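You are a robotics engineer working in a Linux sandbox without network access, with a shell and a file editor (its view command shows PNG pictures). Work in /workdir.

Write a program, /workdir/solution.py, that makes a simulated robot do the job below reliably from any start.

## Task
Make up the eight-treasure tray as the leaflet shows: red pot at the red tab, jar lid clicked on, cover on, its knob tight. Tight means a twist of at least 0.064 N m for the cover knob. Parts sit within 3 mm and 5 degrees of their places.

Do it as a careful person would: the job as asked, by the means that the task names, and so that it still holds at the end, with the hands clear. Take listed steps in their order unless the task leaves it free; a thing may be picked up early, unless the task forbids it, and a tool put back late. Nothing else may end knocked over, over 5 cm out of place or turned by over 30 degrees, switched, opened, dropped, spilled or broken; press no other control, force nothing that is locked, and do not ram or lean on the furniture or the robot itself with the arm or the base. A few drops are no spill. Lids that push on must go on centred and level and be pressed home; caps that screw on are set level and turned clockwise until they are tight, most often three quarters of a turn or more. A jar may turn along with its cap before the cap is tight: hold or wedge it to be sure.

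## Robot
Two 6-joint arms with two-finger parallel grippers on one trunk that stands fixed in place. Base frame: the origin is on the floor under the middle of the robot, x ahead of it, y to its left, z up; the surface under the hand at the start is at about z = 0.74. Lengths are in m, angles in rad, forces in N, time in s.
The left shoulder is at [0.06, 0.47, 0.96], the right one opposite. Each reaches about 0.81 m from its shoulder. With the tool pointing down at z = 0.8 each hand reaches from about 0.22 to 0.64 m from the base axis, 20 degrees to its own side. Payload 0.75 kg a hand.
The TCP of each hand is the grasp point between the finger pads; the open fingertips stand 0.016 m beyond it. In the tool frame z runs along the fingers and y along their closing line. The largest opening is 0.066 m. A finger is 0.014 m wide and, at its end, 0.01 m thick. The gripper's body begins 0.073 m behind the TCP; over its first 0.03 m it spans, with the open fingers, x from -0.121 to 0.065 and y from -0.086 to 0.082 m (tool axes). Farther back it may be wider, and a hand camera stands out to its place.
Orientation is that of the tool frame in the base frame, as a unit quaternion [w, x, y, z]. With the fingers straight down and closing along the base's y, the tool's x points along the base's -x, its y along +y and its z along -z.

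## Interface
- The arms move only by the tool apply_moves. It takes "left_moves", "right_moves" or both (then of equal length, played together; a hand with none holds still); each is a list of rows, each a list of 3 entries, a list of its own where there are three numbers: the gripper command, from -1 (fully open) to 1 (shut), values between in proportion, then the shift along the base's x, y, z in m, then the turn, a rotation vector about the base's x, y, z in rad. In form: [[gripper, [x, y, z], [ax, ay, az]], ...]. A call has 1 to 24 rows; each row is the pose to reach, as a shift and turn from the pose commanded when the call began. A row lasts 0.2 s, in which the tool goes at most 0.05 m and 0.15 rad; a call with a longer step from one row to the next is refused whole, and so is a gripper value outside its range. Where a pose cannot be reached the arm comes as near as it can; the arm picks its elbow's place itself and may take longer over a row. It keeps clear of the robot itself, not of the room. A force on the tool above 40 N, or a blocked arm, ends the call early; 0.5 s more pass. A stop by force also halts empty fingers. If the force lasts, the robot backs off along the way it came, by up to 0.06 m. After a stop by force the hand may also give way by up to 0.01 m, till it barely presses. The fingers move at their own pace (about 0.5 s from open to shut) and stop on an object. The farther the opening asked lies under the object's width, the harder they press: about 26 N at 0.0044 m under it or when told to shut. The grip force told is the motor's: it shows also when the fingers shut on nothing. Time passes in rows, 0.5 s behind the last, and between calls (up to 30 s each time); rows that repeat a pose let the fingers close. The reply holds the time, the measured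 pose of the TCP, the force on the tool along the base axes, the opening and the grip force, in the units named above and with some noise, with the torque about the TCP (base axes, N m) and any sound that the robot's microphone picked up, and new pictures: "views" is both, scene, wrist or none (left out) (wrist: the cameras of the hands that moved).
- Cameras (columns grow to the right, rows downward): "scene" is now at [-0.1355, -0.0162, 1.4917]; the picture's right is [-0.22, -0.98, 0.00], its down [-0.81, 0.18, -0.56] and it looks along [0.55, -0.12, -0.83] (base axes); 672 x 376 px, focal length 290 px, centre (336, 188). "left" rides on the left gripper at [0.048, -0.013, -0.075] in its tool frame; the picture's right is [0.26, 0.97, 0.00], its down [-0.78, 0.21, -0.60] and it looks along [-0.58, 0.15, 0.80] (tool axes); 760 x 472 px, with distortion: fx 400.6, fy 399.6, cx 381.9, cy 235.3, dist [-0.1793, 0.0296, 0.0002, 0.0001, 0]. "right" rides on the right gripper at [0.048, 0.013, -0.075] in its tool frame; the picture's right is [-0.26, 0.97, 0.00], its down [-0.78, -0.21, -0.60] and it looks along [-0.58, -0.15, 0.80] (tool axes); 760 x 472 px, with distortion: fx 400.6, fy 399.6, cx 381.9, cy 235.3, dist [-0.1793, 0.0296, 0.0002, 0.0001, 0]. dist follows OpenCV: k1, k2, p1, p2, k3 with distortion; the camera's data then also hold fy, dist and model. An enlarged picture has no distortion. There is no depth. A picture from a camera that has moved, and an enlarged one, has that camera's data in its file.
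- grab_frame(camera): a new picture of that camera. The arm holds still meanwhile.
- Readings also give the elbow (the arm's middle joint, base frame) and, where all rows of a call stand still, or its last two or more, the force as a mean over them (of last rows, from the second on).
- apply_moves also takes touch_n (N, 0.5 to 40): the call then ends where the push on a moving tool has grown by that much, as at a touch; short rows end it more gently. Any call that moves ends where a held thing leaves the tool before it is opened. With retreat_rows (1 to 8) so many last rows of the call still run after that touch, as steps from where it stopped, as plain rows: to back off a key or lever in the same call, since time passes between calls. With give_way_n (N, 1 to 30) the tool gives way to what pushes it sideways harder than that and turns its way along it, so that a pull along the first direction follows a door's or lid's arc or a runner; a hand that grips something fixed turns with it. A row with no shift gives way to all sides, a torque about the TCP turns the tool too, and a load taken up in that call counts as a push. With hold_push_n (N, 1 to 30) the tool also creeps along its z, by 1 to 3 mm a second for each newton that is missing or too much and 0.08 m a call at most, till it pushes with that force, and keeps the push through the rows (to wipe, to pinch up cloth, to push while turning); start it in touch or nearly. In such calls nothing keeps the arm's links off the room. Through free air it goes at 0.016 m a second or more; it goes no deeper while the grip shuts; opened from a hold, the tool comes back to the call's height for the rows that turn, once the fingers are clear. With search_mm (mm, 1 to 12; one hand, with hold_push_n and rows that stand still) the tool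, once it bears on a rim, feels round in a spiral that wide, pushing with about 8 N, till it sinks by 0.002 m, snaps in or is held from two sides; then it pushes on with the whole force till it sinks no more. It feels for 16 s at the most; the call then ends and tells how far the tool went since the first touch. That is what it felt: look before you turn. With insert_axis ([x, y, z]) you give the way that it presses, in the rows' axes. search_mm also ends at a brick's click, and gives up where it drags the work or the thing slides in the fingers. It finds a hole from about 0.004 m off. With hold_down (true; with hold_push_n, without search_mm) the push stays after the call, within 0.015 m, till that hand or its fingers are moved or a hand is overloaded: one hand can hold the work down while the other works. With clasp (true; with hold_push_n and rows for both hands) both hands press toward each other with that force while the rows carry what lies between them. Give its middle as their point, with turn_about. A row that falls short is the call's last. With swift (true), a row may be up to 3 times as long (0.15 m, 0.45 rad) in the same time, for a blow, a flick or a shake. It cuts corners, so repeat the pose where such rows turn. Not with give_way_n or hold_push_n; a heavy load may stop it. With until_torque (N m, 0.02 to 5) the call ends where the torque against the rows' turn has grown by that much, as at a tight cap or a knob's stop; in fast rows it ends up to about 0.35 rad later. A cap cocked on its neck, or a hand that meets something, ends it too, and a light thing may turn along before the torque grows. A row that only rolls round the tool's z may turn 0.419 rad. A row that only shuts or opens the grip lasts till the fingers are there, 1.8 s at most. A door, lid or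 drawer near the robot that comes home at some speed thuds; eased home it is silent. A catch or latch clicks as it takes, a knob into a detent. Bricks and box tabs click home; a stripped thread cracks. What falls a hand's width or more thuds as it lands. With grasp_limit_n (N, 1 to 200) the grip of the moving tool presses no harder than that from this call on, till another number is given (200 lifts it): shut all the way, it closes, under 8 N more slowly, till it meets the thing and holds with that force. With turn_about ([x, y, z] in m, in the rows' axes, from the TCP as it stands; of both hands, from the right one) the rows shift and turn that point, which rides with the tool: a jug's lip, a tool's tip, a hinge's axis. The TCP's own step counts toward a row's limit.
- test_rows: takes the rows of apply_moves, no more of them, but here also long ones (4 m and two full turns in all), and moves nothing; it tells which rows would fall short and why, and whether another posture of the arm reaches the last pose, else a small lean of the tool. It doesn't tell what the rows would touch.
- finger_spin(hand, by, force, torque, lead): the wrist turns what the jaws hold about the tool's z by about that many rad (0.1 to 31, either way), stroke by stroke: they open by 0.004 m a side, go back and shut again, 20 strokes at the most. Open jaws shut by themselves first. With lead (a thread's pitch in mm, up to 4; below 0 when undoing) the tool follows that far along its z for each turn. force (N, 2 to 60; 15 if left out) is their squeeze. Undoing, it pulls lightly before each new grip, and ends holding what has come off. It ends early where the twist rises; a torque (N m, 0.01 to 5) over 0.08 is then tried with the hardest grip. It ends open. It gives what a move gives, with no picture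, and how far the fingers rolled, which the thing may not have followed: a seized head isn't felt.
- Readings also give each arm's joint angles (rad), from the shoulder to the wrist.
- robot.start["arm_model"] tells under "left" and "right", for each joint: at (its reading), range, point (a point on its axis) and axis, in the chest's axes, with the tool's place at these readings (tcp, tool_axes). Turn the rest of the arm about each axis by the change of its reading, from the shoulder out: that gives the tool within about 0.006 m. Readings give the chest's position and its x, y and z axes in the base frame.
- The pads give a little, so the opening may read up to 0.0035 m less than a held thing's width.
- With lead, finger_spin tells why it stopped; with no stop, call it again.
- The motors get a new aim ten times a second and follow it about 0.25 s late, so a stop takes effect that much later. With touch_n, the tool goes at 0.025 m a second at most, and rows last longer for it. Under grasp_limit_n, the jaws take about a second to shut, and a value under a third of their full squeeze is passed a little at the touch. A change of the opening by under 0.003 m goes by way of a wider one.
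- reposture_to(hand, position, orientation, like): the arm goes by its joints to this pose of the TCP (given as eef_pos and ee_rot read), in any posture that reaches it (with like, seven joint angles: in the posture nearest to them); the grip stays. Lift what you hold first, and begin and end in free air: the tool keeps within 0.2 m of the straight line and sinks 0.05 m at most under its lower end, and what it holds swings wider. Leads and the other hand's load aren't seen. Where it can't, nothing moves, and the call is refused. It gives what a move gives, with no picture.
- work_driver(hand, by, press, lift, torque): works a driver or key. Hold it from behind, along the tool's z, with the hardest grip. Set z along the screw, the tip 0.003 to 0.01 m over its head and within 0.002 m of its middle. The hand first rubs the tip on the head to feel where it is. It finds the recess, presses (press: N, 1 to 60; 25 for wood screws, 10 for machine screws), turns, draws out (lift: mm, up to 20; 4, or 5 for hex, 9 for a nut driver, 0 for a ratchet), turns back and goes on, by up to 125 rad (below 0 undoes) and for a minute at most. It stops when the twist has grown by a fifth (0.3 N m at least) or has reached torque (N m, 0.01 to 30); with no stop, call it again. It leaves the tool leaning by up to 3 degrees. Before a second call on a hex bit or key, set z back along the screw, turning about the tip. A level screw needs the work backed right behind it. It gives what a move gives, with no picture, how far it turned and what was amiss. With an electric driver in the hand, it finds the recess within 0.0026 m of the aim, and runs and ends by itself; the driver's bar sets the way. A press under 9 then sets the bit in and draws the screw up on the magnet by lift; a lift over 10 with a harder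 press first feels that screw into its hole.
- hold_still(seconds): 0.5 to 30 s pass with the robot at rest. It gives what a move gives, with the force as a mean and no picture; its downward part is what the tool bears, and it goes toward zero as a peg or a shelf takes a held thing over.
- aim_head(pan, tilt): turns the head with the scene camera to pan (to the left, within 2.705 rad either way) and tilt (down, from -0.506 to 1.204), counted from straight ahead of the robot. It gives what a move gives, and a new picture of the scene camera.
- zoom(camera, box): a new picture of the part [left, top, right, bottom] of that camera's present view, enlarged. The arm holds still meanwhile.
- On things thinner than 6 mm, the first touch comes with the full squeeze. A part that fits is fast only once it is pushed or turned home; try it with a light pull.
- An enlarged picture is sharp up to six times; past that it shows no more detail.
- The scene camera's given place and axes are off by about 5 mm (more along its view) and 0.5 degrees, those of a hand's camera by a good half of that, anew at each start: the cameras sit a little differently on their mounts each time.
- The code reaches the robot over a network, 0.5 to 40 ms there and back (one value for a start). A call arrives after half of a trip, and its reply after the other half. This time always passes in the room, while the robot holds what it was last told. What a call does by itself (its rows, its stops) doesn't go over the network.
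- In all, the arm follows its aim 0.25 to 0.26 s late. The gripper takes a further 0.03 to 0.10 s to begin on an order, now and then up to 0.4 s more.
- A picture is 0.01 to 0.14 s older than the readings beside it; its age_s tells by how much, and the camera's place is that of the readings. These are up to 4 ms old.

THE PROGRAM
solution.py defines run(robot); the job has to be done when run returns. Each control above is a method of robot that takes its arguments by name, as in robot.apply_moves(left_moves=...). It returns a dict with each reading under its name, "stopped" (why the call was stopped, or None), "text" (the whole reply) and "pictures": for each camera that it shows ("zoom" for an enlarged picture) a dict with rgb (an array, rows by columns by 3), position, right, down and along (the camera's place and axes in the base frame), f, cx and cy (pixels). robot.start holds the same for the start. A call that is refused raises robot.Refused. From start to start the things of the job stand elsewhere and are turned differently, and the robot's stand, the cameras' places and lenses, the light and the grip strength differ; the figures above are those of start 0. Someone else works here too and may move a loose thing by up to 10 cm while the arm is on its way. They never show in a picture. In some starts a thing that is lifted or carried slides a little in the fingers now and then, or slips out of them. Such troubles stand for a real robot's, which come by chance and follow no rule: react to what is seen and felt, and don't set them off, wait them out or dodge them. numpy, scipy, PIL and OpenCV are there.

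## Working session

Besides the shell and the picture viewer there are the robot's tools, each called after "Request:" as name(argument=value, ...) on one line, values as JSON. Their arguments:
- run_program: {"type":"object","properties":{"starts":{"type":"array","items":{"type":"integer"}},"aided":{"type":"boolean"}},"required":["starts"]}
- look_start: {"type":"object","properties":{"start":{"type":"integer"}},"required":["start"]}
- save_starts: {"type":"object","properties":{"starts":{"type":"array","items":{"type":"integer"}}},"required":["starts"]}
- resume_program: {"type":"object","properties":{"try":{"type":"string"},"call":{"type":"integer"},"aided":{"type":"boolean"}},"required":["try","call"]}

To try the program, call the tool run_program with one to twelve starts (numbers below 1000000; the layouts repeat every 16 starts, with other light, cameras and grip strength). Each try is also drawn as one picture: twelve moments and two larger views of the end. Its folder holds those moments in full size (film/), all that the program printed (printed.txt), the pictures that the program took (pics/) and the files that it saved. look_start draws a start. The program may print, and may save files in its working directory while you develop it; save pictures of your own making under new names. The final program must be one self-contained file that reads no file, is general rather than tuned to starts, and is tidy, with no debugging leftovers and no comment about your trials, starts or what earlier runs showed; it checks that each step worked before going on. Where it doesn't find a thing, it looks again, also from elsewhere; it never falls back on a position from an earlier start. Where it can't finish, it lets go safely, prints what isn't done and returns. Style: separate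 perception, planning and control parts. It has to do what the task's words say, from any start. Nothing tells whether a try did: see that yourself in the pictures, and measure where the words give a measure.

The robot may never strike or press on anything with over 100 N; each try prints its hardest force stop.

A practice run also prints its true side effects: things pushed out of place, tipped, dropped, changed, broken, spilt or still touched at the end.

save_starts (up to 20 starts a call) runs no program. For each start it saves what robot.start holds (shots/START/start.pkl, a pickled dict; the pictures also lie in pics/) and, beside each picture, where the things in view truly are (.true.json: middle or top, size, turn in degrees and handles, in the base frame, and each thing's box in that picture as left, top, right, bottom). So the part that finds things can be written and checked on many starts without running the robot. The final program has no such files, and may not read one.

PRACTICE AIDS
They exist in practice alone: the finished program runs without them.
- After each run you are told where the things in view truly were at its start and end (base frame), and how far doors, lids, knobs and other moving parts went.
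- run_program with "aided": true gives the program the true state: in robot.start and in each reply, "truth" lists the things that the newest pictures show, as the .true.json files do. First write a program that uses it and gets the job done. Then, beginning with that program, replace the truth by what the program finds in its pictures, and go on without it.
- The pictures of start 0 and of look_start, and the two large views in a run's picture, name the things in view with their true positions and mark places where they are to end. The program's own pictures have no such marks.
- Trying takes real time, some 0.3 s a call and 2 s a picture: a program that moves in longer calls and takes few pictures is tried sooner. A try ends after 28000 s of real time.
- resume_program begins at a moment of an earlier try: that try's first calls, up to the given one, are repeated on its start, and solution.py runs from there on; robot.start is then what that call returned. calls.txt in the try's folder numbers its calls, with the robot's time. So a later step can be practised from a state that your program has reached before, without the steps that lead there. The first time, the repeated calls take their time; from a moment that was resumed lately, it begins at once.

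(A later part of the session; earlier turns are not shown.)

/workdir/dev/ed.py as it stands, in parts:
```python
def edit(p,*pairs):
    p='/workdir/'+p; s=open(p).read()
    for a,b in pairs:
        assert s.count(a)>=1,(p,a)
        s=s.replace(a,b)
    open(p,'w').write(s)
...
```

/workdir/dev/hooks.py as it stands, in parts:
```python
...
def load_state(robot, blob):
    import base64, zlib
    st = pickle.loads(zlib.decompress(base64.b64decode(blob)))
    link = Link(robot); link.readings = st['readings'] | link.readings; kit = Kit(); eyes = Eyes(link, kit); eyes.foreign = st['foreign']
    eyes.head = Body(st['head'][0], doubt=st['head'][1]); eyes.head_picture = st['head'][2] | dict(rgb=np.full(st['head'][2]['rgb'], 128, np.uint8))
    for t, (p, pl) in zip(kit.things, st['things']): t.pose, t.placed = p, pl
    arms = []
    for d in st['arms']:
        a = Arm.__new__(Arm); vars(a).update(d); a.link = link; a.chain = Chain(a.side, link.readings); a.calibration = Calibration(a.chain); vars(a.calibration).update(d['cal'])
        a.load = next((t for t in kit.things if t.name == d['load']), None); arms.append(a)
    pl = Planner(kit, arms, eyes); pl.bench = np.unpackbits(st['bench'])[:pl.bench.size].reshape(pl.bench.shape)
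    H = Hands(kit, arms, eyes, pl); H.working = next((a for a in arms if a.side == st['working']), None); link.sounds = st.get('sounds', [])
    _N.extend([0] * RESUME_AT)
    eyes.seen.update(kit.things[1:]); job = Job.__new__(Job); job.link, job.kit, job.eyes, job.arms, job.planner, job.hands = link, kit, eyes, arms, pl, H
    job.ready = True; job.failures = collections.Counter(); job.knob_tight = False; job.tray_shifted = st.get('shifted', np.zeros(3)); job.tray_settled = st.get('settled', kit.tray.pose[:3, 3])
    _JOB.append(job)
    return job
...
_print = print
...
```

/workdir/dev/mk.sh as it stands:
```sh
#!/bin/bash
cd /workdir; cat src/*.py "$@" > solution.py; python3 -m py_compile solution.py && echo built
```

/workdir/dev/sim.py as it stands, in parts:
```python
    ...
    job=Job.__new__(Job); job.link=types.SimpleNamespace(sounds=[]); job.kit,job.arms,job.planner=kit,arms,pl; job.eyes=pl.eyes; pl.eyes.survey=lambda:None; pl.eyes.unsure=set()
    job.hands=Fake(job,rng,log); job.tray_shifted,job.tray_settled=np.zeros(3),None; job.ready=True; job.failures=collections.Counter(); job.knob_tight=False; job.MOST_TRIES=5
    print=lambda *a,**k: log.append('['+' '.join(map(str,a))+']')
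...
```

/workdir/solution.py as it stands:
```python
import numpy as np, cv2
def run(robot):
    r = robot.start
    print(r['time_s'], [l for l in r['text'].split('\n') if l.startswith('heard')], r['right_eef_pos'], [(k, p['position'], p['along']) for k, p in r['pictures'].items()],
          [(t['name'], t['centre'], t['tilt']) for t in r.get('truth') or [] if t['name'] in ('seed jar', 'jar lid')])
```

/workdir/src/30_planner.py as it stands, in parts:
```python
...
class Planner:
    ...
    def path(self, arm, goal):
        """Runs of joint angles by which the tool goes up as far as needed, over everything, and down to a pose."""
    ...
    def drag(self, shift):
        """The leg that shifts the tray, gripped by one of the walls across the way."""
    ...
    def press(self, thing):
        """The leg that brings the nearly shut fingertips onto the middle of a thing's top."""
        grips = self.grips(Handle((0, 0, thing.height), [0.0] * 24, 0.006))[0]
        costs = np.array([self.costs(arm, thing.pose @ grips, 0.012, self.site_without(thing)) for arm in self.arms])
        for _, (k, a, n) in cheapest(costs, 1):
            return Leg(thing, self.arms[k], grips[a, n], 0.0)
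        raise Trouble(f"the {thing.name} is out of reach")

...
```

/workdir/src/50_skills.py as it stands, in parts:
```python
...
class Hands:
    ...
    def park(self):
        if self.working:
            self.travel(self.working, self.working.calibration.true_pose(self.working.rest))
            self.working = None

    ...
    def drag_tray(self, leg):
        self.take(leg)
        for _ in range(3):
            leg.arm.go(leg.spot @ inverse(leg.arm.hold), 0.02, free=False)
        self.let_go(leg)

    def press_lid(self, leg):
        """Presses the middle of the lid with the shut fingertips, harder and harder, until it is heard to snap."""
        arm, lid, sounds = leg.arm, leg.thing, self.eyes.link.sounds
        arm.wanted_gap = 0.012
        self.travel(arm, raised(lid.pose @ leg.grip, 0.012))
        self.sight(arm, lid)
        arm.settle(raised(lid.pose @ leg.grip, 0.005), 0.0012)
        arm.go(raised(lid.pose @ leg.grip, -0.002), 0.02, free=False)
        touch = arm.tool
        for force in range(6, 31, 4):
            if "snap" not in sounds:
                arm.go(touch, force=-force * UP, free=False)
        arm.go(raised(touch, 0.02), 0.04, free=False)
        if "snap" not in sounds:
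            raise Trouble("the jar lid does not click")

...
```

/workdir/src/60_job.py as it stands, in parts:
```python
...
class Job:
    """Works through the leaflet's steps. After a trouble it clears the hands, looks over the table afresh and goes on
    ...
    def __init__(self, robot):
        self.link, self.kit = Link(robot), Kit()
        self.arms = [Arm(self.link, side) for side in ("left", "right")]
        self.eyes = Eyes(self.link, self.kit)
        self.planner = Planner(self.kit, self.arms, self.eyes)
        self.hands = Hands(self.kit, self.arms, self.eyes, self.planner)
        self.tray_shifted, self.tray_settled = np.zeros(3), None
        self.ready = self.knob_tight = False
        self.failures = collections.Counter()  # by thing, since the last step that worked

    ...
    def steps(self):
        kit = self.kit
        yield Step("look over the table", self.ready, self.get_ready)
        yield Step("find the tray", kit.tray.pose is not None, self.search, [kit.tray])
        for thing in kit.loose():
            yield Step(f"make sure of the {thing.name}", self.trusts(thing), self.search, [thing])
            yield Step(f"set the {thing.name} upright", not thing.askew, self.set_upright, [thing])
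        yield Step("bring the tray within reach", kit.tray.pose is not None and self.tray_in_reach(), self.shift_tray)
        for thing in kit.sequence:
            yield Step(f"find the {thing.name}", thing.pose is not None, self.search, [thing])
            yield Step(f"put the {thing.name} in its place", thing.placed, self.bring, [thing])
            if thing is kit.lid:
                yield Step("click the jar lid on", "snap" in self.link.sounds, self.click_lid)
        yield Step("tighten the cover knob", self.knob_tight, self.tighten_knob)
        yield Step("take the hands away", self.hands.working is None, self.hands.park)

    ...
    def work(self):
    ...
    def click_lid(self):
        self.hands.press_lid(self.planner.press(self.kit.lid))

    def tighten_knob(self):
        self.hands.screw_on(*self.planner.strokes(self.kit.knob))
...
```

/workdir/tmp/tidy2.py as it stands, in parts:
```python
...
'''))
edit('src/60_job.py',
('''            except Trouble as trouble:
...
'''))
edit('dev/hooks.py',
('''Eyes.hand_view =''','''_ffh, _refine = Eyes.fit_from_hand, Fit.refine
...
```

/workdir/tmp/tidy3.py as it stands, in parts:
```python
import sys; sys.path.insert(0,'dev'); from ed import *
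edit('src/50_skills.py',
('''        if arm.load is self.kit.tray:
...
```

View /workdir/tmp/a.png

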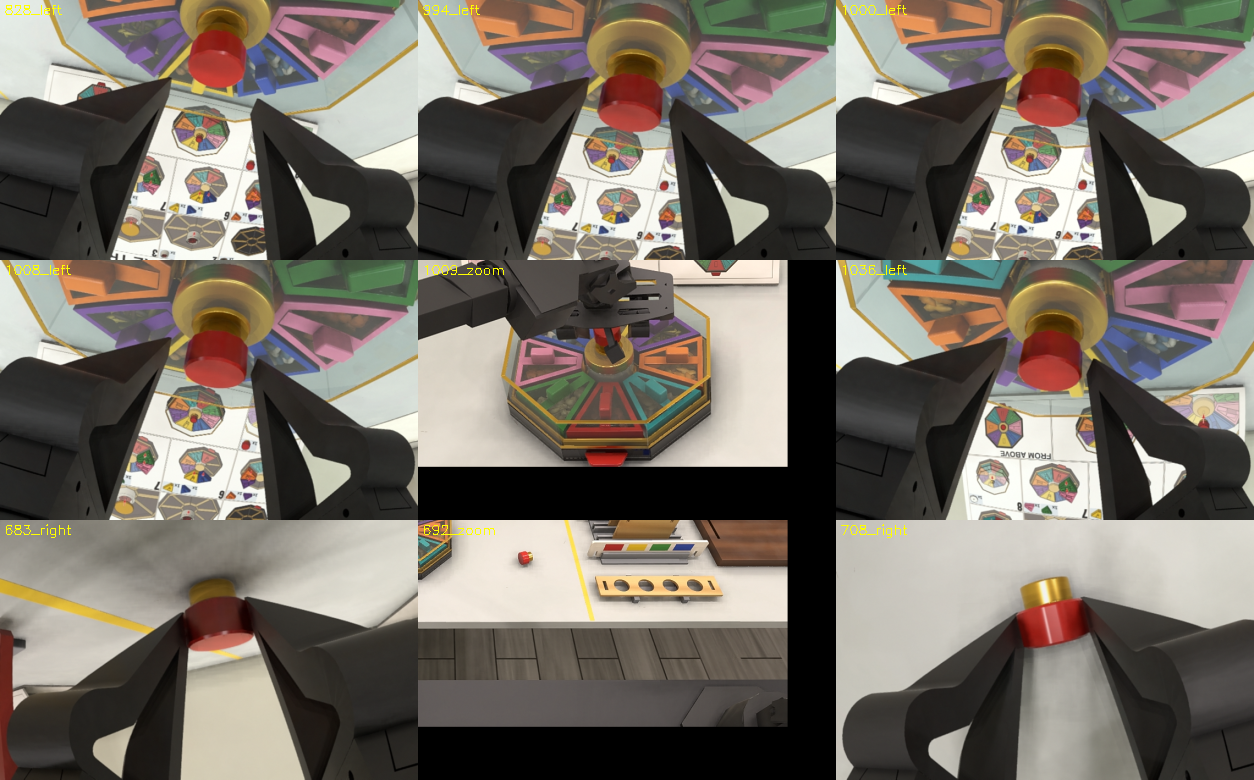

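```bash
cd /workdir; cat > tmp/e5.py <<'EOF'
import sys; sys.path.insert(0,'dev'); from ed import *
edit('src/50_skills.py',
('''        """Presses the middle of the lid with the shut fingertips, harder and harder, until it is heard to snap."""
''','''        """Presses the middle of the lid with the shut fingertips, harder and harder, until it is heard to snap. A lid
        that has snapped as it was set down is pressed home all the same."""
'''),
('''        touch = arm.tool
        for force in range(6, 31, 4):
            if "snap" not in sounds:
''','''        touch, snaps = arm.tool, sounds.count("snap")
        for force in range(6, 23 if snaps else 31, 4):
            if sounds.count("snap") == snaps:
'''))
edit('src/60_job.py',
('''self.ready = self.knob_tight = False''','''self.ready = self.lid_clicked = self.knob_tight = False'''),
('''"snap" in self.link.sounds, self.click_lid''','''self.lid_clicked, self.click_lid'''),
('''        self.hands.press_lid(self.planner.press(self.kit.lid))
''','''        self.hands.press_lid(self.planner.press(self.kit.lid))
        self.lid_clicked = True
'''))
edit('dev/sim.py',('job.knob_tight=False;','job.knob_tight=job.lid_clicked=False;'))
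edit('dev/hooks.py',('job.knob_tight = False;',"job.knob_tight = False; job.lid_clicked = 'snap' in link.sounds;"))
EOF
python3 tmp/e5.py; cat > dev/xq.py <<'EOF'


# ---- big tray shift, and a second press on a clicked lid ----
class Stop(Exception): pass
_bring = Job.bring
def bring(self, thing):
    if thing in self.kit.pots: raise Stop
    _bring(self, thing)
Job.bring = bring
def run(robot):
    job = Job(robot)
    try: job.work()
    except Stop: pass
    job.click_lid(); _print(job.link.sounds)
    for _ in range(2):
        job.hands.drag_tray(job.planner.drag(np.array([0.028, -0.028, 0]) if _ else np.array([0.0, -0.03, 0])))
    job.hands.park()
EOF
dev/mk.sh dev/hooks.py dev/xq.py
```

```text
built
```

Request:
run_program(starts=[222], aided=true)

```text
start 222: the program ran to its end; ended at 155 s after 126 calls; force stops 0; side effects: none; picture: runs/037_start222/film.png
truly, at the start (base frame, m): lacquer tray middle [0.505, -0.125, 0.755], turned -90.0 degrees; red snack pot middle [0.314, -0.234, 0.765], turned -87.0 degrees; teal snack pot middle [0.432, -0.343, 0.765], turned -93.0 degrees; orange snack pot middle [0.345, 0.284, 0.765], turned 179.0 degrees; purple snack pot middle [0.314, -0.012, 0.765], turned -91.0 degrees; yellow snack pot middle [0.579, -0.32, 0.765], turned -174.0 degrees; blue snack pot middle [0.325, -0.119, 0.765], turned -97.0 degrees; pink snack pot middle [0.327, -0.35, 0.765], turned -87.0 degrees; green snack pot middle [0.313, 0.141, 0.765], turned -91.0 degrees; seed jar middle [0.356, -0.461, 0.763], turned -92.0 degrees; tray cover middle [0.521, 0.15, 0.767], turned -90.0 degrees; jar lid middle [0.504, -0.462, 0.746], turned 162.0 degrees; cover knob middle [0.658, -0.475, 0.753], turned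 -163.0 degrees; cone shelf middle [0.331, -0.67, 0.757], turned -90.0 degrees; side board middle [0.47, -0.67, 0.795], turned -90.0 degrees; label rail middle [0.428, -0.67, 0.771], turned -90.0 degrees
truly, at the end (base frame, m): lacquer tray middle [0.524, -0.173, 0.755], turned -89.0 degrees; red snack pot middle [0.314, -0.234, 0.765], turned -87.0 degrees; teal snack pot middle [0.432, -0.343, 0.765], turned -93.0 degrees; orange snack pot middle [0.345, 0.284, 0.765], turned 179.0 degrees; purple snack pot middle [0.314, -0.012, 0.765], turned -91.0 degrees; yellow snack pot middle [0.581, -0.328, 0.765], turned -176.0 degrees; blue snack pot middle [0.325, -0.119, 0.765], turned -97.0 degrees; pink snack pot middle [0.327, -0.35, 0.765], turned -87.0 degrees; green snack pot middle [0.313, 0.141, 0.765], turned -91.0 degrees; seed jar middle [0.532, -0.173, 0.769], turned -90.0 degrees; tray cover middle [0.521, 0.15, 0.767], turned -90.0 degrees; jar lid middle [0.532, -0.173, 0.792], turned 161.0 degrees; cover knob middle [0.658, -0.475, 0.753], turned -163.0 degrees; express label middle [0.437, 0.48, 0.815], turned -90.0 degrees; gift box right wall top middle [0.314, 0.575, 0.741], turned to 0.0 degrees (shut 90.0, open 0.0); gift box right inner wall middle [0.314, 0.536, 0.741], turned to 0.0 degrees (shut 90.0, open 0.0)
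truly, parts that move: gift box right wall top turns from 90 (shut) to 0 (open) degrees: 0 at the start, 0 to 0 on the way, 0 at the end; gift box right inner wall turns from 90 (shut) to 0 (open) degrees: 0 at the start, 0 to 0 on the way, 0 at the end
['snap']
```

```bash
cd /workdir; dev/mk.sh; python3 tmp/unused.py; awk 'length>120' solution.py | wc -l; cp -r src tmp/src_v9
```

```text
built
local close_in self
local grip self
local turn self
undefined set()
0
```

Request:
run_program(starts=[225,226,227,229,230,232])

```text
start 225: the program ran to its end; ended at 1046 s after 696 calls; force stops 0; side effects: none; picture: runs/038_start225/film.png
truly, at the start (base frame, m): lacquer tray middle [0.505, -0.025, 0.755], turned -90.0 degrees; red snack pot middle [0.315, -0.142, 0.765], turned -88.0 degrees; teal snack pot middle [0.448, -0.221, 0.765], turned 95.0 degrees; orange snack pot middle [0.325, 0.36, 0.765], turned 142.0 degrees; purple snack pot middle [0.324, 0.092, 0.765], turned -91.0 degrees; yellow snack pot middle [0.579, -0.244, 0.765], turned -73.0 degrees; blue snack pot middle [0.326, -0.016, 0.765], turned -96.0 degrees; pink snack pot middle [0.339, -0.274, 0.765], turned -91.0 degrees; green snack pot middle [0.321, 0.208, 0.765], turned -128.0 degrees; seed jar middle [0.378, -0.383, 0.763], turned 175.0 degrees; tray cover middle [0.521, 0.25, 0.767], turned -90.0 degrees; jar lid middle [0.495, -0.384, 0.746], turned 139.0 degrees; cover knob middle [0.704, -0.298, 0.753], turned -77.0 degrees; side board middle [0.47, -0.57, 0.795], turned -90.0 degrees; label rail middle [0.428, -0.57, 0.771], turned -90.0 degrees; leaflet middle [0.748, -0.005, 0.873], turned -90.0 degrees
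truly, at the end (base frame, m): lacquer tray middle [0.476, -0.046, 0.755], turned -91.0 degrees; red snack pot middle [0.415, -0.044, 0.771], turned -92.0 degrees; teal snack pot middle [0.434, -0.094, 0.771], turned -47.0 degrees; orange snack pot middle [0.483, -0.117, 0.771], turned -2.0 degrees; purple snack pot middle [0.533, -0.097, 0.771], turned 44.0 degrees; yellow snack pot middle [0.556, -0.047, 0.771], turned 89.0 degrees; blue snack pot middle [0.536, 0.003, 0.771], turned 133.0 degrees; pink snack pot middle [0.486, 0.024, 0.771], turned 179.0 degrees; green snack pot middle [0.437, 0.005, 0.771], turned -137.0 degrees; seed jar middle [0.484, -0.046, 0.769], turned 159.0 degrees; tray cover middle [0.485, -0.046, 0.789], turned -47.0 degrees; jar lid middle [0.484, -0.046, 0.792], turned -25.0 degrees; cover knob middle [0.485, -0.046, 0.82], turned -49.0 degrees; express label middle [0.437, 0.58, 0.815], turned -90.0 degrees; cone shelf middle [0.331, -0.57, 0.757], turned -90.0 degrees; shelf rest middle [0.331, -0.57, 0.747], turned -90.0 degrees
truly, parts that move: gift box right inner wall turns from 90 (shut) to 0 (open) degrees: 0 at the start, 0 to 0 on the way, 0 at the end; gift box right wall top turns from 90 (shut) to 0 (open) degrees: 0 at the start, 0 to 0 on the way, 0 at the end
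Planning anew: the orange pot has been moved.
The tray is made up and its knob is tight.

start 226: the program ran to its end; ended at 1080 s after 754 calls; force stops 0; side effects: none; picture: runs/038_start226/film.png
truly, at the start (base frame, m): lacquer tray middle [0.505, -0.025, 0.755], turned -90.0 degrees; red snack pot middle [0.327, -0.121, 0.765], turned -93.0 degrees; teal snack pot middle [0.427, -0.253, 0.765], turned -82.0 degrees; orange snack pot middle [0.317, 0.395, 0.765], turned 59.0 degrees; purple snack pot middle [0.331, 0.093, 0.765], turned -91.0 degrees; yellow snack pot middle [0.577, -0.265, 0.765], turned 53.0 degrees; blue snack pot middle [0.33, -0.017, 0.765], turned -94.0 degrees; pink snack pot middle [0.325, -0.232, 0.765], turned -91.0 degrees; green snack pot middle [0.324, 0.231, 0.765], turned -87.0 degrees; seed jar middle [0.309, -0.37, 0.763], turned -69.0 degrees; tray cover middle [0.51, 0.235, 0.767], turned -86.0 degrees; jar lid middle [0.404, -0.382, 0.746], turned 112.0 degrees; cover knob middle [0.63, -0.371, 0.753], turned -48.0 degrees; side board middle [0.47, -0.57, 0.795], turned -90.0 degrees; side board middle [0.512, -0.57, 0.795], turned -90.0 degrees; sign board middle [0.554, -0.57, 0.813], turned -90.0 degrees
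truly, at the end (base frame, m): lacquer tray middle [0.509, -0.024, 0.755], turned -91.0 degrees; red snack pot middle [0.447, -0.023, 0.771], turned -91.0 degrees; teal snack pot middle [0.466, -0.073, 0.771], turned -46.0 degrees; orange snack pot middle [0.515, -0.095, 0.771], turned -2.0 degrees; purple snack pot middle [0.566, -0.076, 0.771], turned 44.0 degrees; yellow snack pot middle [0.588, -0.025, 0.771], turned 89.0 degrees; blue snack pot middle [0.568, 0.024, 0.771], turned 133.0 degrees; pink snack pot middle [0.519, 0.046, 0.771], turned 179.0 degrees; green snack pot middle [0.468, 0.026, 0.771], turned -136.0 degrees; seed jar middle [0.517, -0.024, 0.769], turned -161.0 degrees; tray cover middle [0.517, -0.025, 0.789], turned -48.0 degrees; jar lid middle [0.517, -0.024, 0.792], turned -83.0 degrees; cover knob middle [0.517, -0.025, 0.82], turned 38.0 degrees; express label middle [0.437, 0.58, 0.815], turned -90.0 degrees; cone shelf middle [0.331, -0.57, 0.757], turned -90.0 degrees; shelf rest middle [0.331, -0.57, 0.747], turned -90.0 degrees
truly, parts that move: gift box right inner wall turns from 90 (shut) to 0 (open) degrees: 0 at the start, 0 to 0 on the way, 0 at the end; gift box right wall top turns from 90 (shut) to 0 (open) degrees: 0 at the start, 0 to 0 on the way, 0 at the end
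The tray is made up and its knob is tight.

start 227: the program ran to its end; ended at 1081 s after 719 calls; force stops 0; side effects: none; picture: runs/038_start227/film.png
truly, at the start (base frame, m): lacquer tray middle [0.505, -0.025, 0.755], turned -90.0 degrees; red snack pot middle [0.326, -0.137, 0.765], turned -93.0 degrees; teal snack pot middle [0.445, -0.207, 0.765], turned -11.0 degrees; orange snack pot middle [0.312, 0.378, 0.765], turned -60.0 degrees; purple snack pot middle [0.321, 0.097, 0.765], turned -94.0 degrees; yellow snack pot middle [0.575, -0.21, 0.765], turned -152.0 degrees; blue snack pot middle [0.32, -0.021, 0.765], turned -94.0 degrees; pink snack pot middle [0.34, -0.241, 0.765], turned -86.0 degrees; green snack pot middle [0.321, 0.256, 0.765], turned -80.0 degrees; seed jar middle [0.35, -0.389, 0.763], turned -96.0 degrees; tray cover middle [0.511, 0.259, 0.767], turned -86.0 degrees; jar lid middle [0.427, -0.317, 0.746], turned 2.0 degrees; cover knob middle [0.534, -0.352, 0.753], turned 148.0 degrees; side board middle [0.47, -0.57, 0.795], turned -90.0 degrees; label rail middle [0.428, -0.57, 0.771], turned -90.0 degrees; cone shelf middle [0.331, -0.57, 0.757], turned -90.0 degrees
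truly, at the end (base frame, m): lacquer tray middle [0.488, -0.045, 0.755], turned -91.0 degrees; red snack pot middle [0.426, -0.043, 0.771], turned -91.0 degrees; teal snack pot middle [0.446, -0.093, 0.771], turned -46.0 degrees; orange snack pot middle [0.495, -0.115, 0.771], turned -1.0 degrees; purple snack pot middle [0.546, -0.095, 0.771], turned 44.0 degrees; yellow snack pot middle [0.567, -0.046, 0.771], turned 89.0 degrees; blue snack pot middle [0.548, 0.004, 0.771], turned 134.0 degrees; pink snack pot middle [0.498, 0.026, 0.771], turned 179.0 degrees; green snack pot middle [0.447, 0.006, 0.771], turned -136.0 degrees; seed jar middle [0.497, -0.045, 0.769], turned 26.0 degrees; tray cover middle [0.496, -0.045, 0.789], turned -2.0 degrees; jar lid middle [0.497, -0.044, 0.793], turned -25.0 degrees; cover knob middle [0.496, -0.045, 0.82], turned -169.0 degrees; express label middle [0.437, 0.58, 0.815], turned -90.0 degrees; cone shelf middle [0.331, -0.57, 0.757], turned -90.0 degrees; shelf rest middle [0.331, -0.57, 0.747], turned -90.0 degrees
truly, parts that move: gift box right inner wall turns from 90 (shut) to 0 (open) degrees: 0 at the start, 0 to 0 on the way, 0 at the end; gift box right wall top turns from 90 (shut) to 0 (open) degrees: 0 at the start, 0 to 0 on the way, 0 at the end
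The tray is made up and its knob is tight.

start 229: the program ran to its end; ended at 1789 s after 1357 calls; force stops 0; side effects: none; picture: runs/038_start229/film.png
truly, at the start (base frame, m): lacquer tray middle [0.505, -0.025, 0.755], turned -90.0 degrees; red snack pot middle [0.33, -0.128, 0.765], turned -87.0 degrees; teal snack pot middle [0.472, -0.253, 0.765], turned -75.0 degrees; orange snack pot middle [0.328, 0.322, 0.765], turned 170.0 degrees; purple snack pot middle [0.306, 0.089, 0.765], turned -171.0 degrees; yellow snack pot middle [0.665, -0.276, 0.765], turned 179.0 degrees; blue snack pot middle [0.324, -0.017, 0.765], turned -85.0 degrees; pink snack pot middle [0.356, -0.278, 0.765], turned -82.0 degrees; green snack pot middle [0.313, 0.215, 0.765], turned -84.0 degrees; seed jar middle [0.383, -0.382, 0.763], turned 14.0 degrees; tray cover middle [0.521, 0.25, 0.767], turned -90.0 degrees; jar lid middle [0.567, -0.223, 0.746], turned 97.0 degrees; cover knob middle [0.627, -0.374, 0.753], turned -72.0 degrees; side board middle [0.47, -0.57, 0.795], turned -90.0 degrees; side board middle [0.512, -0.57, 0.795], turned -90.0 degrees; sign board middle [0.554, -0.57, 0.813], turned -90.0 degrees
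truly, at the end (base frame, m): lacquer tray middle [0.501, -0.028, 0.755], turned -91.0 degrees; red snack pot middle [0.44, -0.026, 0.771], turned -91.0 degrees; teal snack pot middle [0.459, -0.077, 0.771], turned -46.0 degrees; orange snack pot middle [0.508, -0.098, 0.771], turned -2.0 degrees; purple snack pot middle [0.559, -0.079, 0.771], turned 44.0 degrees; yellow snack pot middle [0.58, -0.029, 0.771], turned 89.0 degrees; blue snack pot middle [0.56, 0.021, 0.771], turned 134.0 degrees; pink snack pot middle [0.511, 0.042, 0.771], turned 179.0 degrees; green snack pot middle [0.461, 0.022, 0.771], turned -136.0 degrees; seed jar middle [0.51, -0.027, 0.769], turned 115.0 degrees; tray cover middle [0.509, -0.028, 0.789], turned -47.0 degrees; jar lid middle [0.51, -0.027, 0.792], turned 90.0 degrees; cover knob middle [0.509, -0.028, 0.82], turned 14.0 degrees; express label middle [0.437, 0.58, 0.815], turned -90.0 degrees; cone shelf middle [0.331, -0.57, 0.757], turned -90.0 degrees; shelf rest middle [0.331, -0.57, 0.747], turned -90.0 degrees
truly, parts that move: gift box right inner wall turns from 90 (shut) to 0 (open) degrees: 0 at the start, 0 to 0 on the way, 0 at the end; gift box right wall top turns from 90 (shut) to 0 (open) degrees: 0 at the start, 0 to 0 on the way, 0 at the end
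The tray is made up and its knob is tight.

start 230: the program ran to its end; ended at 1123 s after 731 calls; force stops 0; side effects: none; picture: runs/038_start230/film.png
truly, at the start (base frame, m): lacquer tray middle [0.505, 0.025, 0.755], turned -90.0 degrees; red snack pot middle [0.319, -0.077, 0.765], turned -90.0 degrees; teal snack pot middle [0.475, -0.199, 0.765], turned -129.0 degrees; orange snack pot middle [0.319, 0.414, 0.765], turned -117.0 degrees; purple snack pot middle [0.326, 0.148, 0.765], turned -95.0 degrees; yellow snack pot middle [0.591, -0.165, 0.765], turned -93.0 degrees; blue snack pot middle [0.316, 0.032, 0.765], turned -89.0 degrees; pink snack pot middle [0.349, -0.189, 0.765], turned -156.0 degrees; green snack pot middle [0.323, 0.294, 0.765], turned -91.0 degrees; seed jar middle [0.376, -0.326, 0.763], turned -72.0 degrees; tray cover middle [0.521, 0.3, 0.767], turned -90.0 degrees; jar lid middle [0.499, -0.317, 0.746], turned 94.0 degrees; cover knob middle [0.568, -0.277, 0.753], turned -57.0 degrees
truly, at the end (base frame, m): lacquer tray middle [0.486, 0.051, 0.755], turned -92.0 degrees; red snack pot middle [0.424, 0.053, 0.771], turned -92.0 degrees; teal snack pot middle [0.443, 0.003, 0.771], turned -47.0 degrees; orange snack pot middle [0.492, -0.019, 0.771], turned -2.0 degrees; purple snack pot middle [0.542, 0.0, 0.771], turned 43.0 degrees; yellow snack pot middle [0.565, 0.048, 0.771], turned 88.0 degrees; blue snack pot middle [0.546, 0.1, 0.771], turned 133.0 degrees; pink snack pot middle [0.496, 0.121, 0.771], turned 178.0 degrees; green snack pot middle [0.445, 0.102, 0.771], turned -137.0 degrees; seed jar middle [0.495, 0.051, 0.769], turned 61.0 degrees; tray cover middle [0.494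, 0.051, 0.789], turned -93.0 degrees; jar lid middle [0.495, 0.051, 0.792], turned -77.0 degrees; cover knob middle [0.494, 0.051, 0.82], turned 12.0 degrees; express label middle [0.437, 0.63, 0.815], turned -90.0 degrees; cone shelf middle [0.331, -0.52, 0.757], turned -90.0 degrees; shelf rest middle [0.331, -0.52, 0.747], turned -90.0 degrees
truly, parts that move: gift box right inner wall turns from 90 (shut) to 0 (open) degrees: 0 at the start, 0 to 0 on the way, 0 at the end
Could not put the teal pot in its place: the right arm was stopped: stopped in row 3 (right hand): the held thing left the tool; the commanded pose is now the measured one.
Could not put the yellow pot in its place: the left arm was stopped: stopped in row 3 (left hand): the held thing left the tool; the commanded pose is now the measured one.
The tray is made up and its knob is tight.

start 232: the program ran to its end; ended at 1077 s after 721 calls; force stops 0; side effects: none; picture: runs/038_start232/film.png
truly, at the start (base frame, m): lacquer tray middle [0.505, -0.025, 0.755], turned -90.0 degrees; red snack pot middle [0.33, -0.128, 0.765], turned -87.0 degrees; teal snack pot middle [0.454, -0.219, 0.765], turned -104.0 degrees; orange snack pot middle [0.329, 0.319, 0.765], turned 93.0 degrees; purple snack pot middle [0.33, 0.096, 0.765], turned -92.0 degrees; yellow snack pot middle [0.566, -0.231, 0.765], turned -92.0 degrees; blue snack pot middle [0.324, -0.023, 0.765], turned -93.0 degrees; pink snack pot middle [0.318, -0.255, 0.765], turned -74.0 degrees; green snack pot middle [0.315, 0.208, 0.765], turned -95.0 degrees; seed jar middle [0.309, -0.355, 0.763], turned -93.0 degrees; tray cover middle [0.516, 0.236, 0.767], turned -91.0 degrees; jar lid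 middle [0.437, -0.352, 0.746], turned 48.0 degrees; cover knob middle [0.558, -0.325, 0.753], turned 142.0 degrees; side board middle [0.47, -0.57, 0.795], turned -90.0 degrees; label rail middle [0.428, -0.57, 0.771], turned -90.0 degrees; cone shelf middle [0.331, -0.57, 0.757], turned -90.0 degrees
truly, at the end (base frame, m): lacquer tray middle [0.508, -0.024, 0.755], turned -90.0 degrees; red snack pot middle [0.447, -0.024, 0.771], turned -90.0 degrees; teal snack pot middle [0.466, -0.074, 0.771], turned -45.0 degrees; orange snack pot middle [0.516, -0.094, 0.771], turned -1.0 degrees; purple snack pot middle [0.566, -0.074, 0.771], turned 45.0 degrees; yellow snack pot middle [0.588, -0.024, 0.771], turned 90.0 degrees; blue snack pot middle [0.568, 0.025, 0.771], turned 135.0 degrees; pink snack pot middle [0.518, 0.046, 0.771], turned 180.0 degrees; green snack pot middle [0.467, 0.025, 0.771], turned -135.0 degrees; seed jar middle [0.516, -0.025, 0.769], turned 40.0 degrees; tray cover middle [0.517, -0.024, 0.789], turned -46.0 degrees; jar lid middle [0.516, -0.025, 0.792], turned 139.0 degrees; cover knob middle [0.517, -0.024, 0.82], turned -170.0 degrees; express label middle [0.437, 0.58, 0.815], turned -90.0 degrees; cone shelf middle [0.331, -0.57, 0.757], turned -90.0 degrees; shelf rest middle [0.331, -0.57, 0.747], turned -90.0 degrees
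truly, parts that move: gift box right inner wall turns from 90 (shut) to 0 (open) degrees: 0 at the start, 0 to 0 on the way, 0 at the end; gift box right wall top turns from 90 (shut) to 0 (open) degrees: 0 at the start, 0 to 0 on the way, 0 at the end
The tray is made up and its knob is tight.
```

```bash
cd /workdir; awk '{printf "%s", substr($4,1,1)} NR%150==0 {print " " $1, $2}' runs/038_start229/calls.txt; echo; awk '{printf "%s", substr($4,1,1)} NR%150==0 {print " " $1, $2}' runs/038_start232/calls.txt
```

```text
rrgrggazzzzagaagagzagaaagaaaagzzagzzaaaaaaaaagzagzagaaagaaagzagzzaaaaaaagzagzzaaaaaaaagzagaaaaagaaaagzzagzzaaaaaaagzagzagaaagaaaagzagzzaaaaaaaaagzaagz 150 181.2
agaaaaagaaaaagzzaaaaaaaaaaaaagaaagzagaaaagaaaagzagzaaaaaaaaagzaagzagaaagaaagzaaaaaaaaaaaaagaaagzzagaaagaaaagzagzaaaaaagzagzagaaaaaaaagaaaagzaaaaaaaaaa 300 367.9
aaagagzagaaaagaaaaagzagzaaaaaagzagzzagaaagaaaagzaaaaaaaaaaaaaagaaagzzagaaaaagaaaagzagzaaaaaaaaagzaagzagaaagaaagzaaaaaaaaaaaaagaagzagaaaaagaaaaagzagzaa 450 572.5
aaaaaaagzaagzagaaagaaaagzagzaaaaaaaaagzagzagaaaaagaaaagzagzaaaaaagzaaagzagaaagaaagzagzaaaaaaaaaaaaaaaaaaaaaaagzagzagzaaaaaaagzaaaaagzaaaagzaaaagzaaaaa 600 778.5
agzaaaaagzaaaaagzaaaaagzaaaaaagzaaaagzaaaagzaaaagzaaaagzaaaagzaaaagzaaaagzaaaaaagzaaaagzaaaaagzaaaagzaaaagzaaaagzaaaaaagzaaaaagzaaaaaagzaaaagzaaaaagza 750 1074.3
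aaagzaahhhhhahhhhhahhhhhaagzaaahhhhhahhhhhahhhhhahhhhhahhhhhahhhhhahhhhhahhhhhahhhhhahhhhhaagzaahhhhhahhhhhahhhhhahhhhhahhhhhahhhhhahhhhhahhhhhahhhhha 900 1252.6
hhhhhaagzaahhhhhahhhhhahhhhhahhhhhahhhhhahhhhhahhhhhahhhhhahhhhhahhhhhaagzaahhhhhahhhhhahhhhhahhhhhahhhhhahhhhhahhhhhahhhhhahhhhhahhhhhaagzaaaahhhhhah 1050 1428.2
hhhhahhhhhahhhhhahhhhhahhhhhahhhhhahhhhhahhhhhahhhhhaagzaaahhhhhahhhhhahhhhhahhhhhahhhhhahhhhhahhhhhahhhhhahhhhhahhhhhaagzaaahhhhhahhhhhahhhhhahhhhhah 1200 1602.1
hhhhahhhhhahhhhhahhhhhahhhhhahhhhhaagzaahhhhhahhhhhahhhhhahhhhhahhhhhahhhhhahhhhhahhhhhahhhhhahhhhhaagzaahhhhhahhhhhahhhhhaagzaaahhhhhahhhhhahhhhhaagz 1350 1775.4
aaaagza
rrggazzzzagaagagzagaaagaaaaagzagzaaaaaaaaagzaaagzagaaaagaaagzagzaaaaaaaaagzagzaaaaaaaaaagzagaaagaaaagzagzaaaaaaaaagzagzagaaaagaaaagzagzaaaaaaaaagzaagz 150 188.2
agaaagaaaaagzzaaaaaaaaaaaaagaaagzagaaaagaaaagzagzaaaaaaagzaagzagaaagaaaagzaaaaaaaaaaaaagaaagzzagaaagaaaagzagzaaaaaaaagzagzagaaagaaagzaaaaaaaaaaaaaagaa 300 381.2
gzagaaagaaaaagzagzaaaaaaaagzaaaagzagaaagaaaaagzagzaaaaaaagzagzagaaagaaagzaaaaaaaaaaaaagaagzagaaagaaaaagzagzaaaaaagzagzagaaagaaaagzagzaaaaaaagzagzagaaa 450 563.9
agaaaagzagzzaaaaagzaaagzagaaagaaagzagzaaaaaaaagzagzagzaaaaaaagzaaaaagzaaaaaagzaaaagzaaaagzaaaagzaaaagzaaaagzaaaagzaaaagzaaaagzaaaagzaaaagzaaaagzaaaagz 600 846.5
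aaaagzaaaagzaaaagzaaaagzaaaagzaaaagzaaaagzaaaagzaaaagzaaaagzaaaagzaaaagzahhhhhahhhhhahhhhhaagzaahhhhhaagzaahhhhhaagzaagza
```

View /workdir/runs/038_start229/film.png

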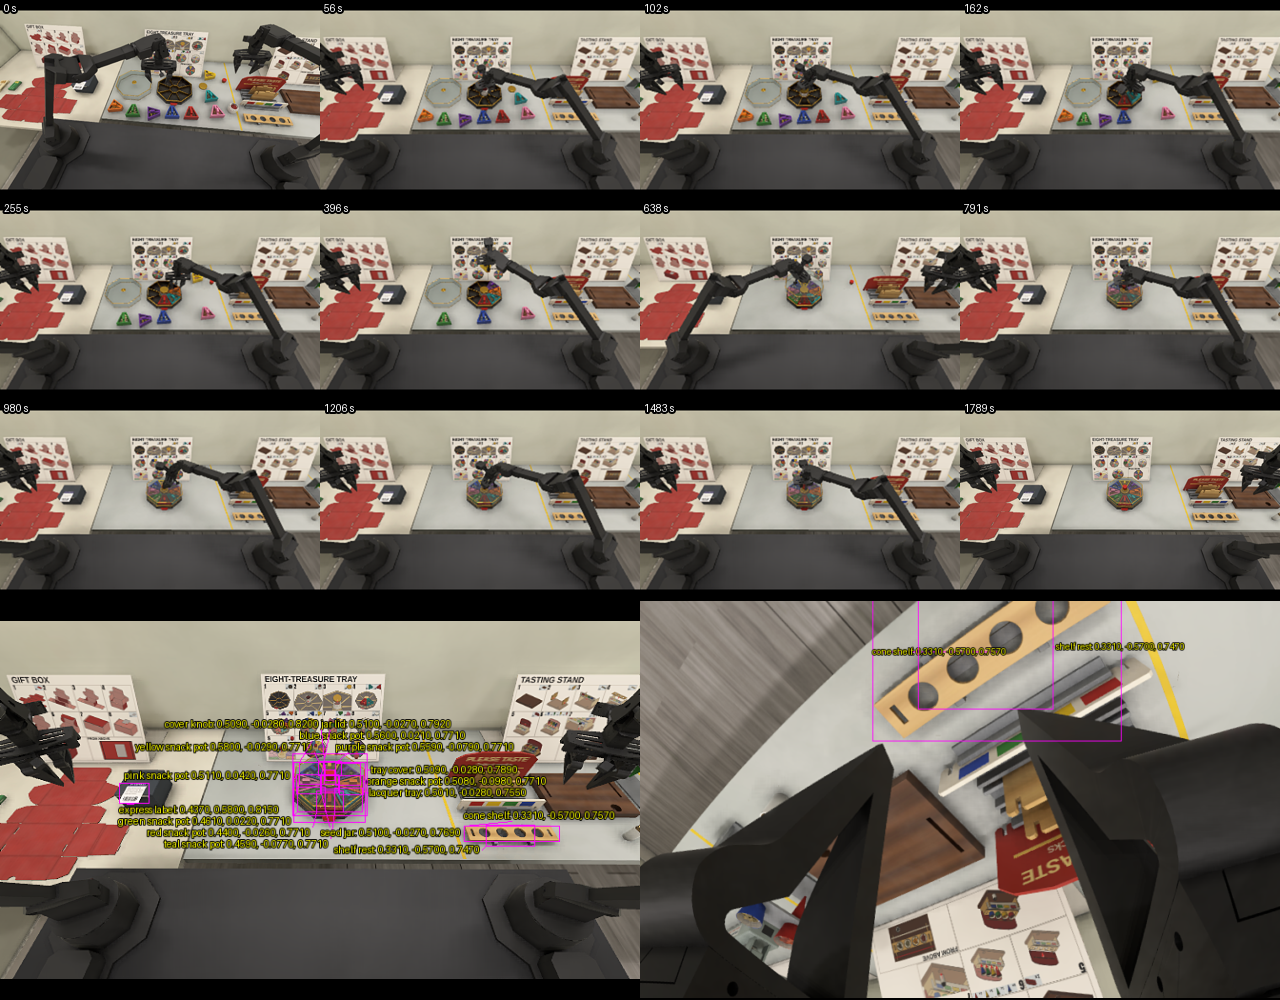

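```bash
cd /workdir && cp solution.py /tmp/sol_before.py && dev/mk.sh && cmp solution.py /tmp/sol_before.py && echo same; wc -l solution.py; grep -n "def run_down" -A75 src/50_skills.py
```

```text
built
same
2428 solution.py
257:    def run_down(self, leg, swing):
258-        """Runs the knob down its stud until a whole turn brings it hardly any lower. The grip is so light that the
259-        fingers slip once it is seated. Should the tray creep, the strokes lead it back."""
260-        strokes, home = round(2 * np.pi / swing), self.kit.tray.pose[:3, 3]
261-        travels = collections.deque([-np.inf], maxlen=strokes + 1)
262-        for _ in range(strokes * round(2 * THREAD_LENGTH / THREAD_PITCH)):
263-            self.grip(leg, self.LIGHT_GRIP)
264-            crept = self.kit.tray.pose[:3, 3] - home
265-            self.turn(leg, swing, 0.12, force=1.5, pull=np.clip(-0.3 * crept, -0.003, 0.003))
266-            self.turn_back(leg)
267-            travels.append(self.kit.knob_travel())
268-            if THREAD_LENGTH - 2 * THREAD_PITCH < travels[-1] < travels[0] + 0.4 * THREAD_PITCH:
269-                return
270-        raise Trouble("the cover knob does not run down its stud")
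271-
272-    def twists(self, leg, swing):
273-        """Turns the hand in short steps, and gives the twist in the wrist after each."""
274-        for _ in range(round(swing / self.SHORT_TURN)):
275-            self.turn(leg, self.SHORT_TURN, 0.05, force=1.5 * (leg.arm.wanted_gap == 0))
276-            yield leg.arm.twist()
277-
278-    def tighten(self, leg, swing):
279-        """Turns the knob with a firm grip until the wrist feels it tight, in two grips running. The grip stays light
280-        enough to slip before the tray turns along."""
281-        friction, felt = np.mean(list(self.twists(leg, 3 * self.SHORT_TURN))), 0
282-        for squeeze in np.linspace(self.FIRM_GRIP, 1.5 * self.FIRM_GRIP, 12):
283-            self.turn_back(leg)
284-            if felt == 2:
285-                return
286-            self.grip(leg, squeeze)
287-            tight = any(twist - friction > self.TIGHT_TWIST for twist in self.twists(leg, min(swing, 60 * DEG)))
288-            felt = felt + 1 if tight else 0
289-        raise Trouble("the cover knob does not get tight")
290-
291-    def screw_on(self, leg, swing):
292-        self.reach(leg)
293-        self.run_down(leg, swing)
294-        self.tighten(leg, swing)
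295-        self.draw_back(leg)
296-
297-    def get_clear(self):
298-        """After a trouble: puts down what the working hand still holds, lets go and parks the arm."""
299-        arm = self.working
300-        if arm is None:
301-            return
302-        self.planner.troubles.append(arm.tool)
303-        if not arm.holding or arm.load is self.kit.tray:
304-            if arm.load in self.kit.loose():
305-                arm.load.pose = None
306-            arm.load = None
307-            arm.set_gap(min(WIDEST_GAP, arm.gap + 0.016))
308-        arm.go(raised(arm.tool, max(0.0, TABLE_Z + 0.13 - arm.tool[2, 3])), 0.06, free=False)
309-        arm.swing_to(arm.chain.within_reach(arm.joints))
310-        if arm.load:
311-            self.put_down(self.planner.refuge(arm))
312-        self.park()
313-
314-    def unload(self):
315-        """The last resort: lowers what the working hand holds right where it is, and lets go when it bears."""
316-        arm = self.working
317-        if arm and arm.load:
318-            held = arm.tool @ arm.hold
319-            leg = Leg(arm.load, arm, inverse(arm.hold), arm.gap, shifted(held, (TABLE_Z - held[2, 3]) * UP))
320-            with contextlib.suppress(Trouble):
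321-                self.lower_till_it_bears(leg)
322-            arm.load, leg.thing.pose = None, None
323-            arm.set_gap(leg.gap)
```

```bash
cd /workdir && ls; ls runs | tail -5; ls runs/* | tail -20
```

```text
__pycache__
dev
pics
runs
shots
solution.py
src
start0
tmp
038_start226
038_start227
038_start229
038_start230
038_start232
film.png
pics
printed.txt
solution.py

runs/038_start230:
calls.txt
film
film.png
pics
printed.txt
solution.py

runs/038_start232:
calls.txt
film
film.png
pics
printed.txt
solution.py
```

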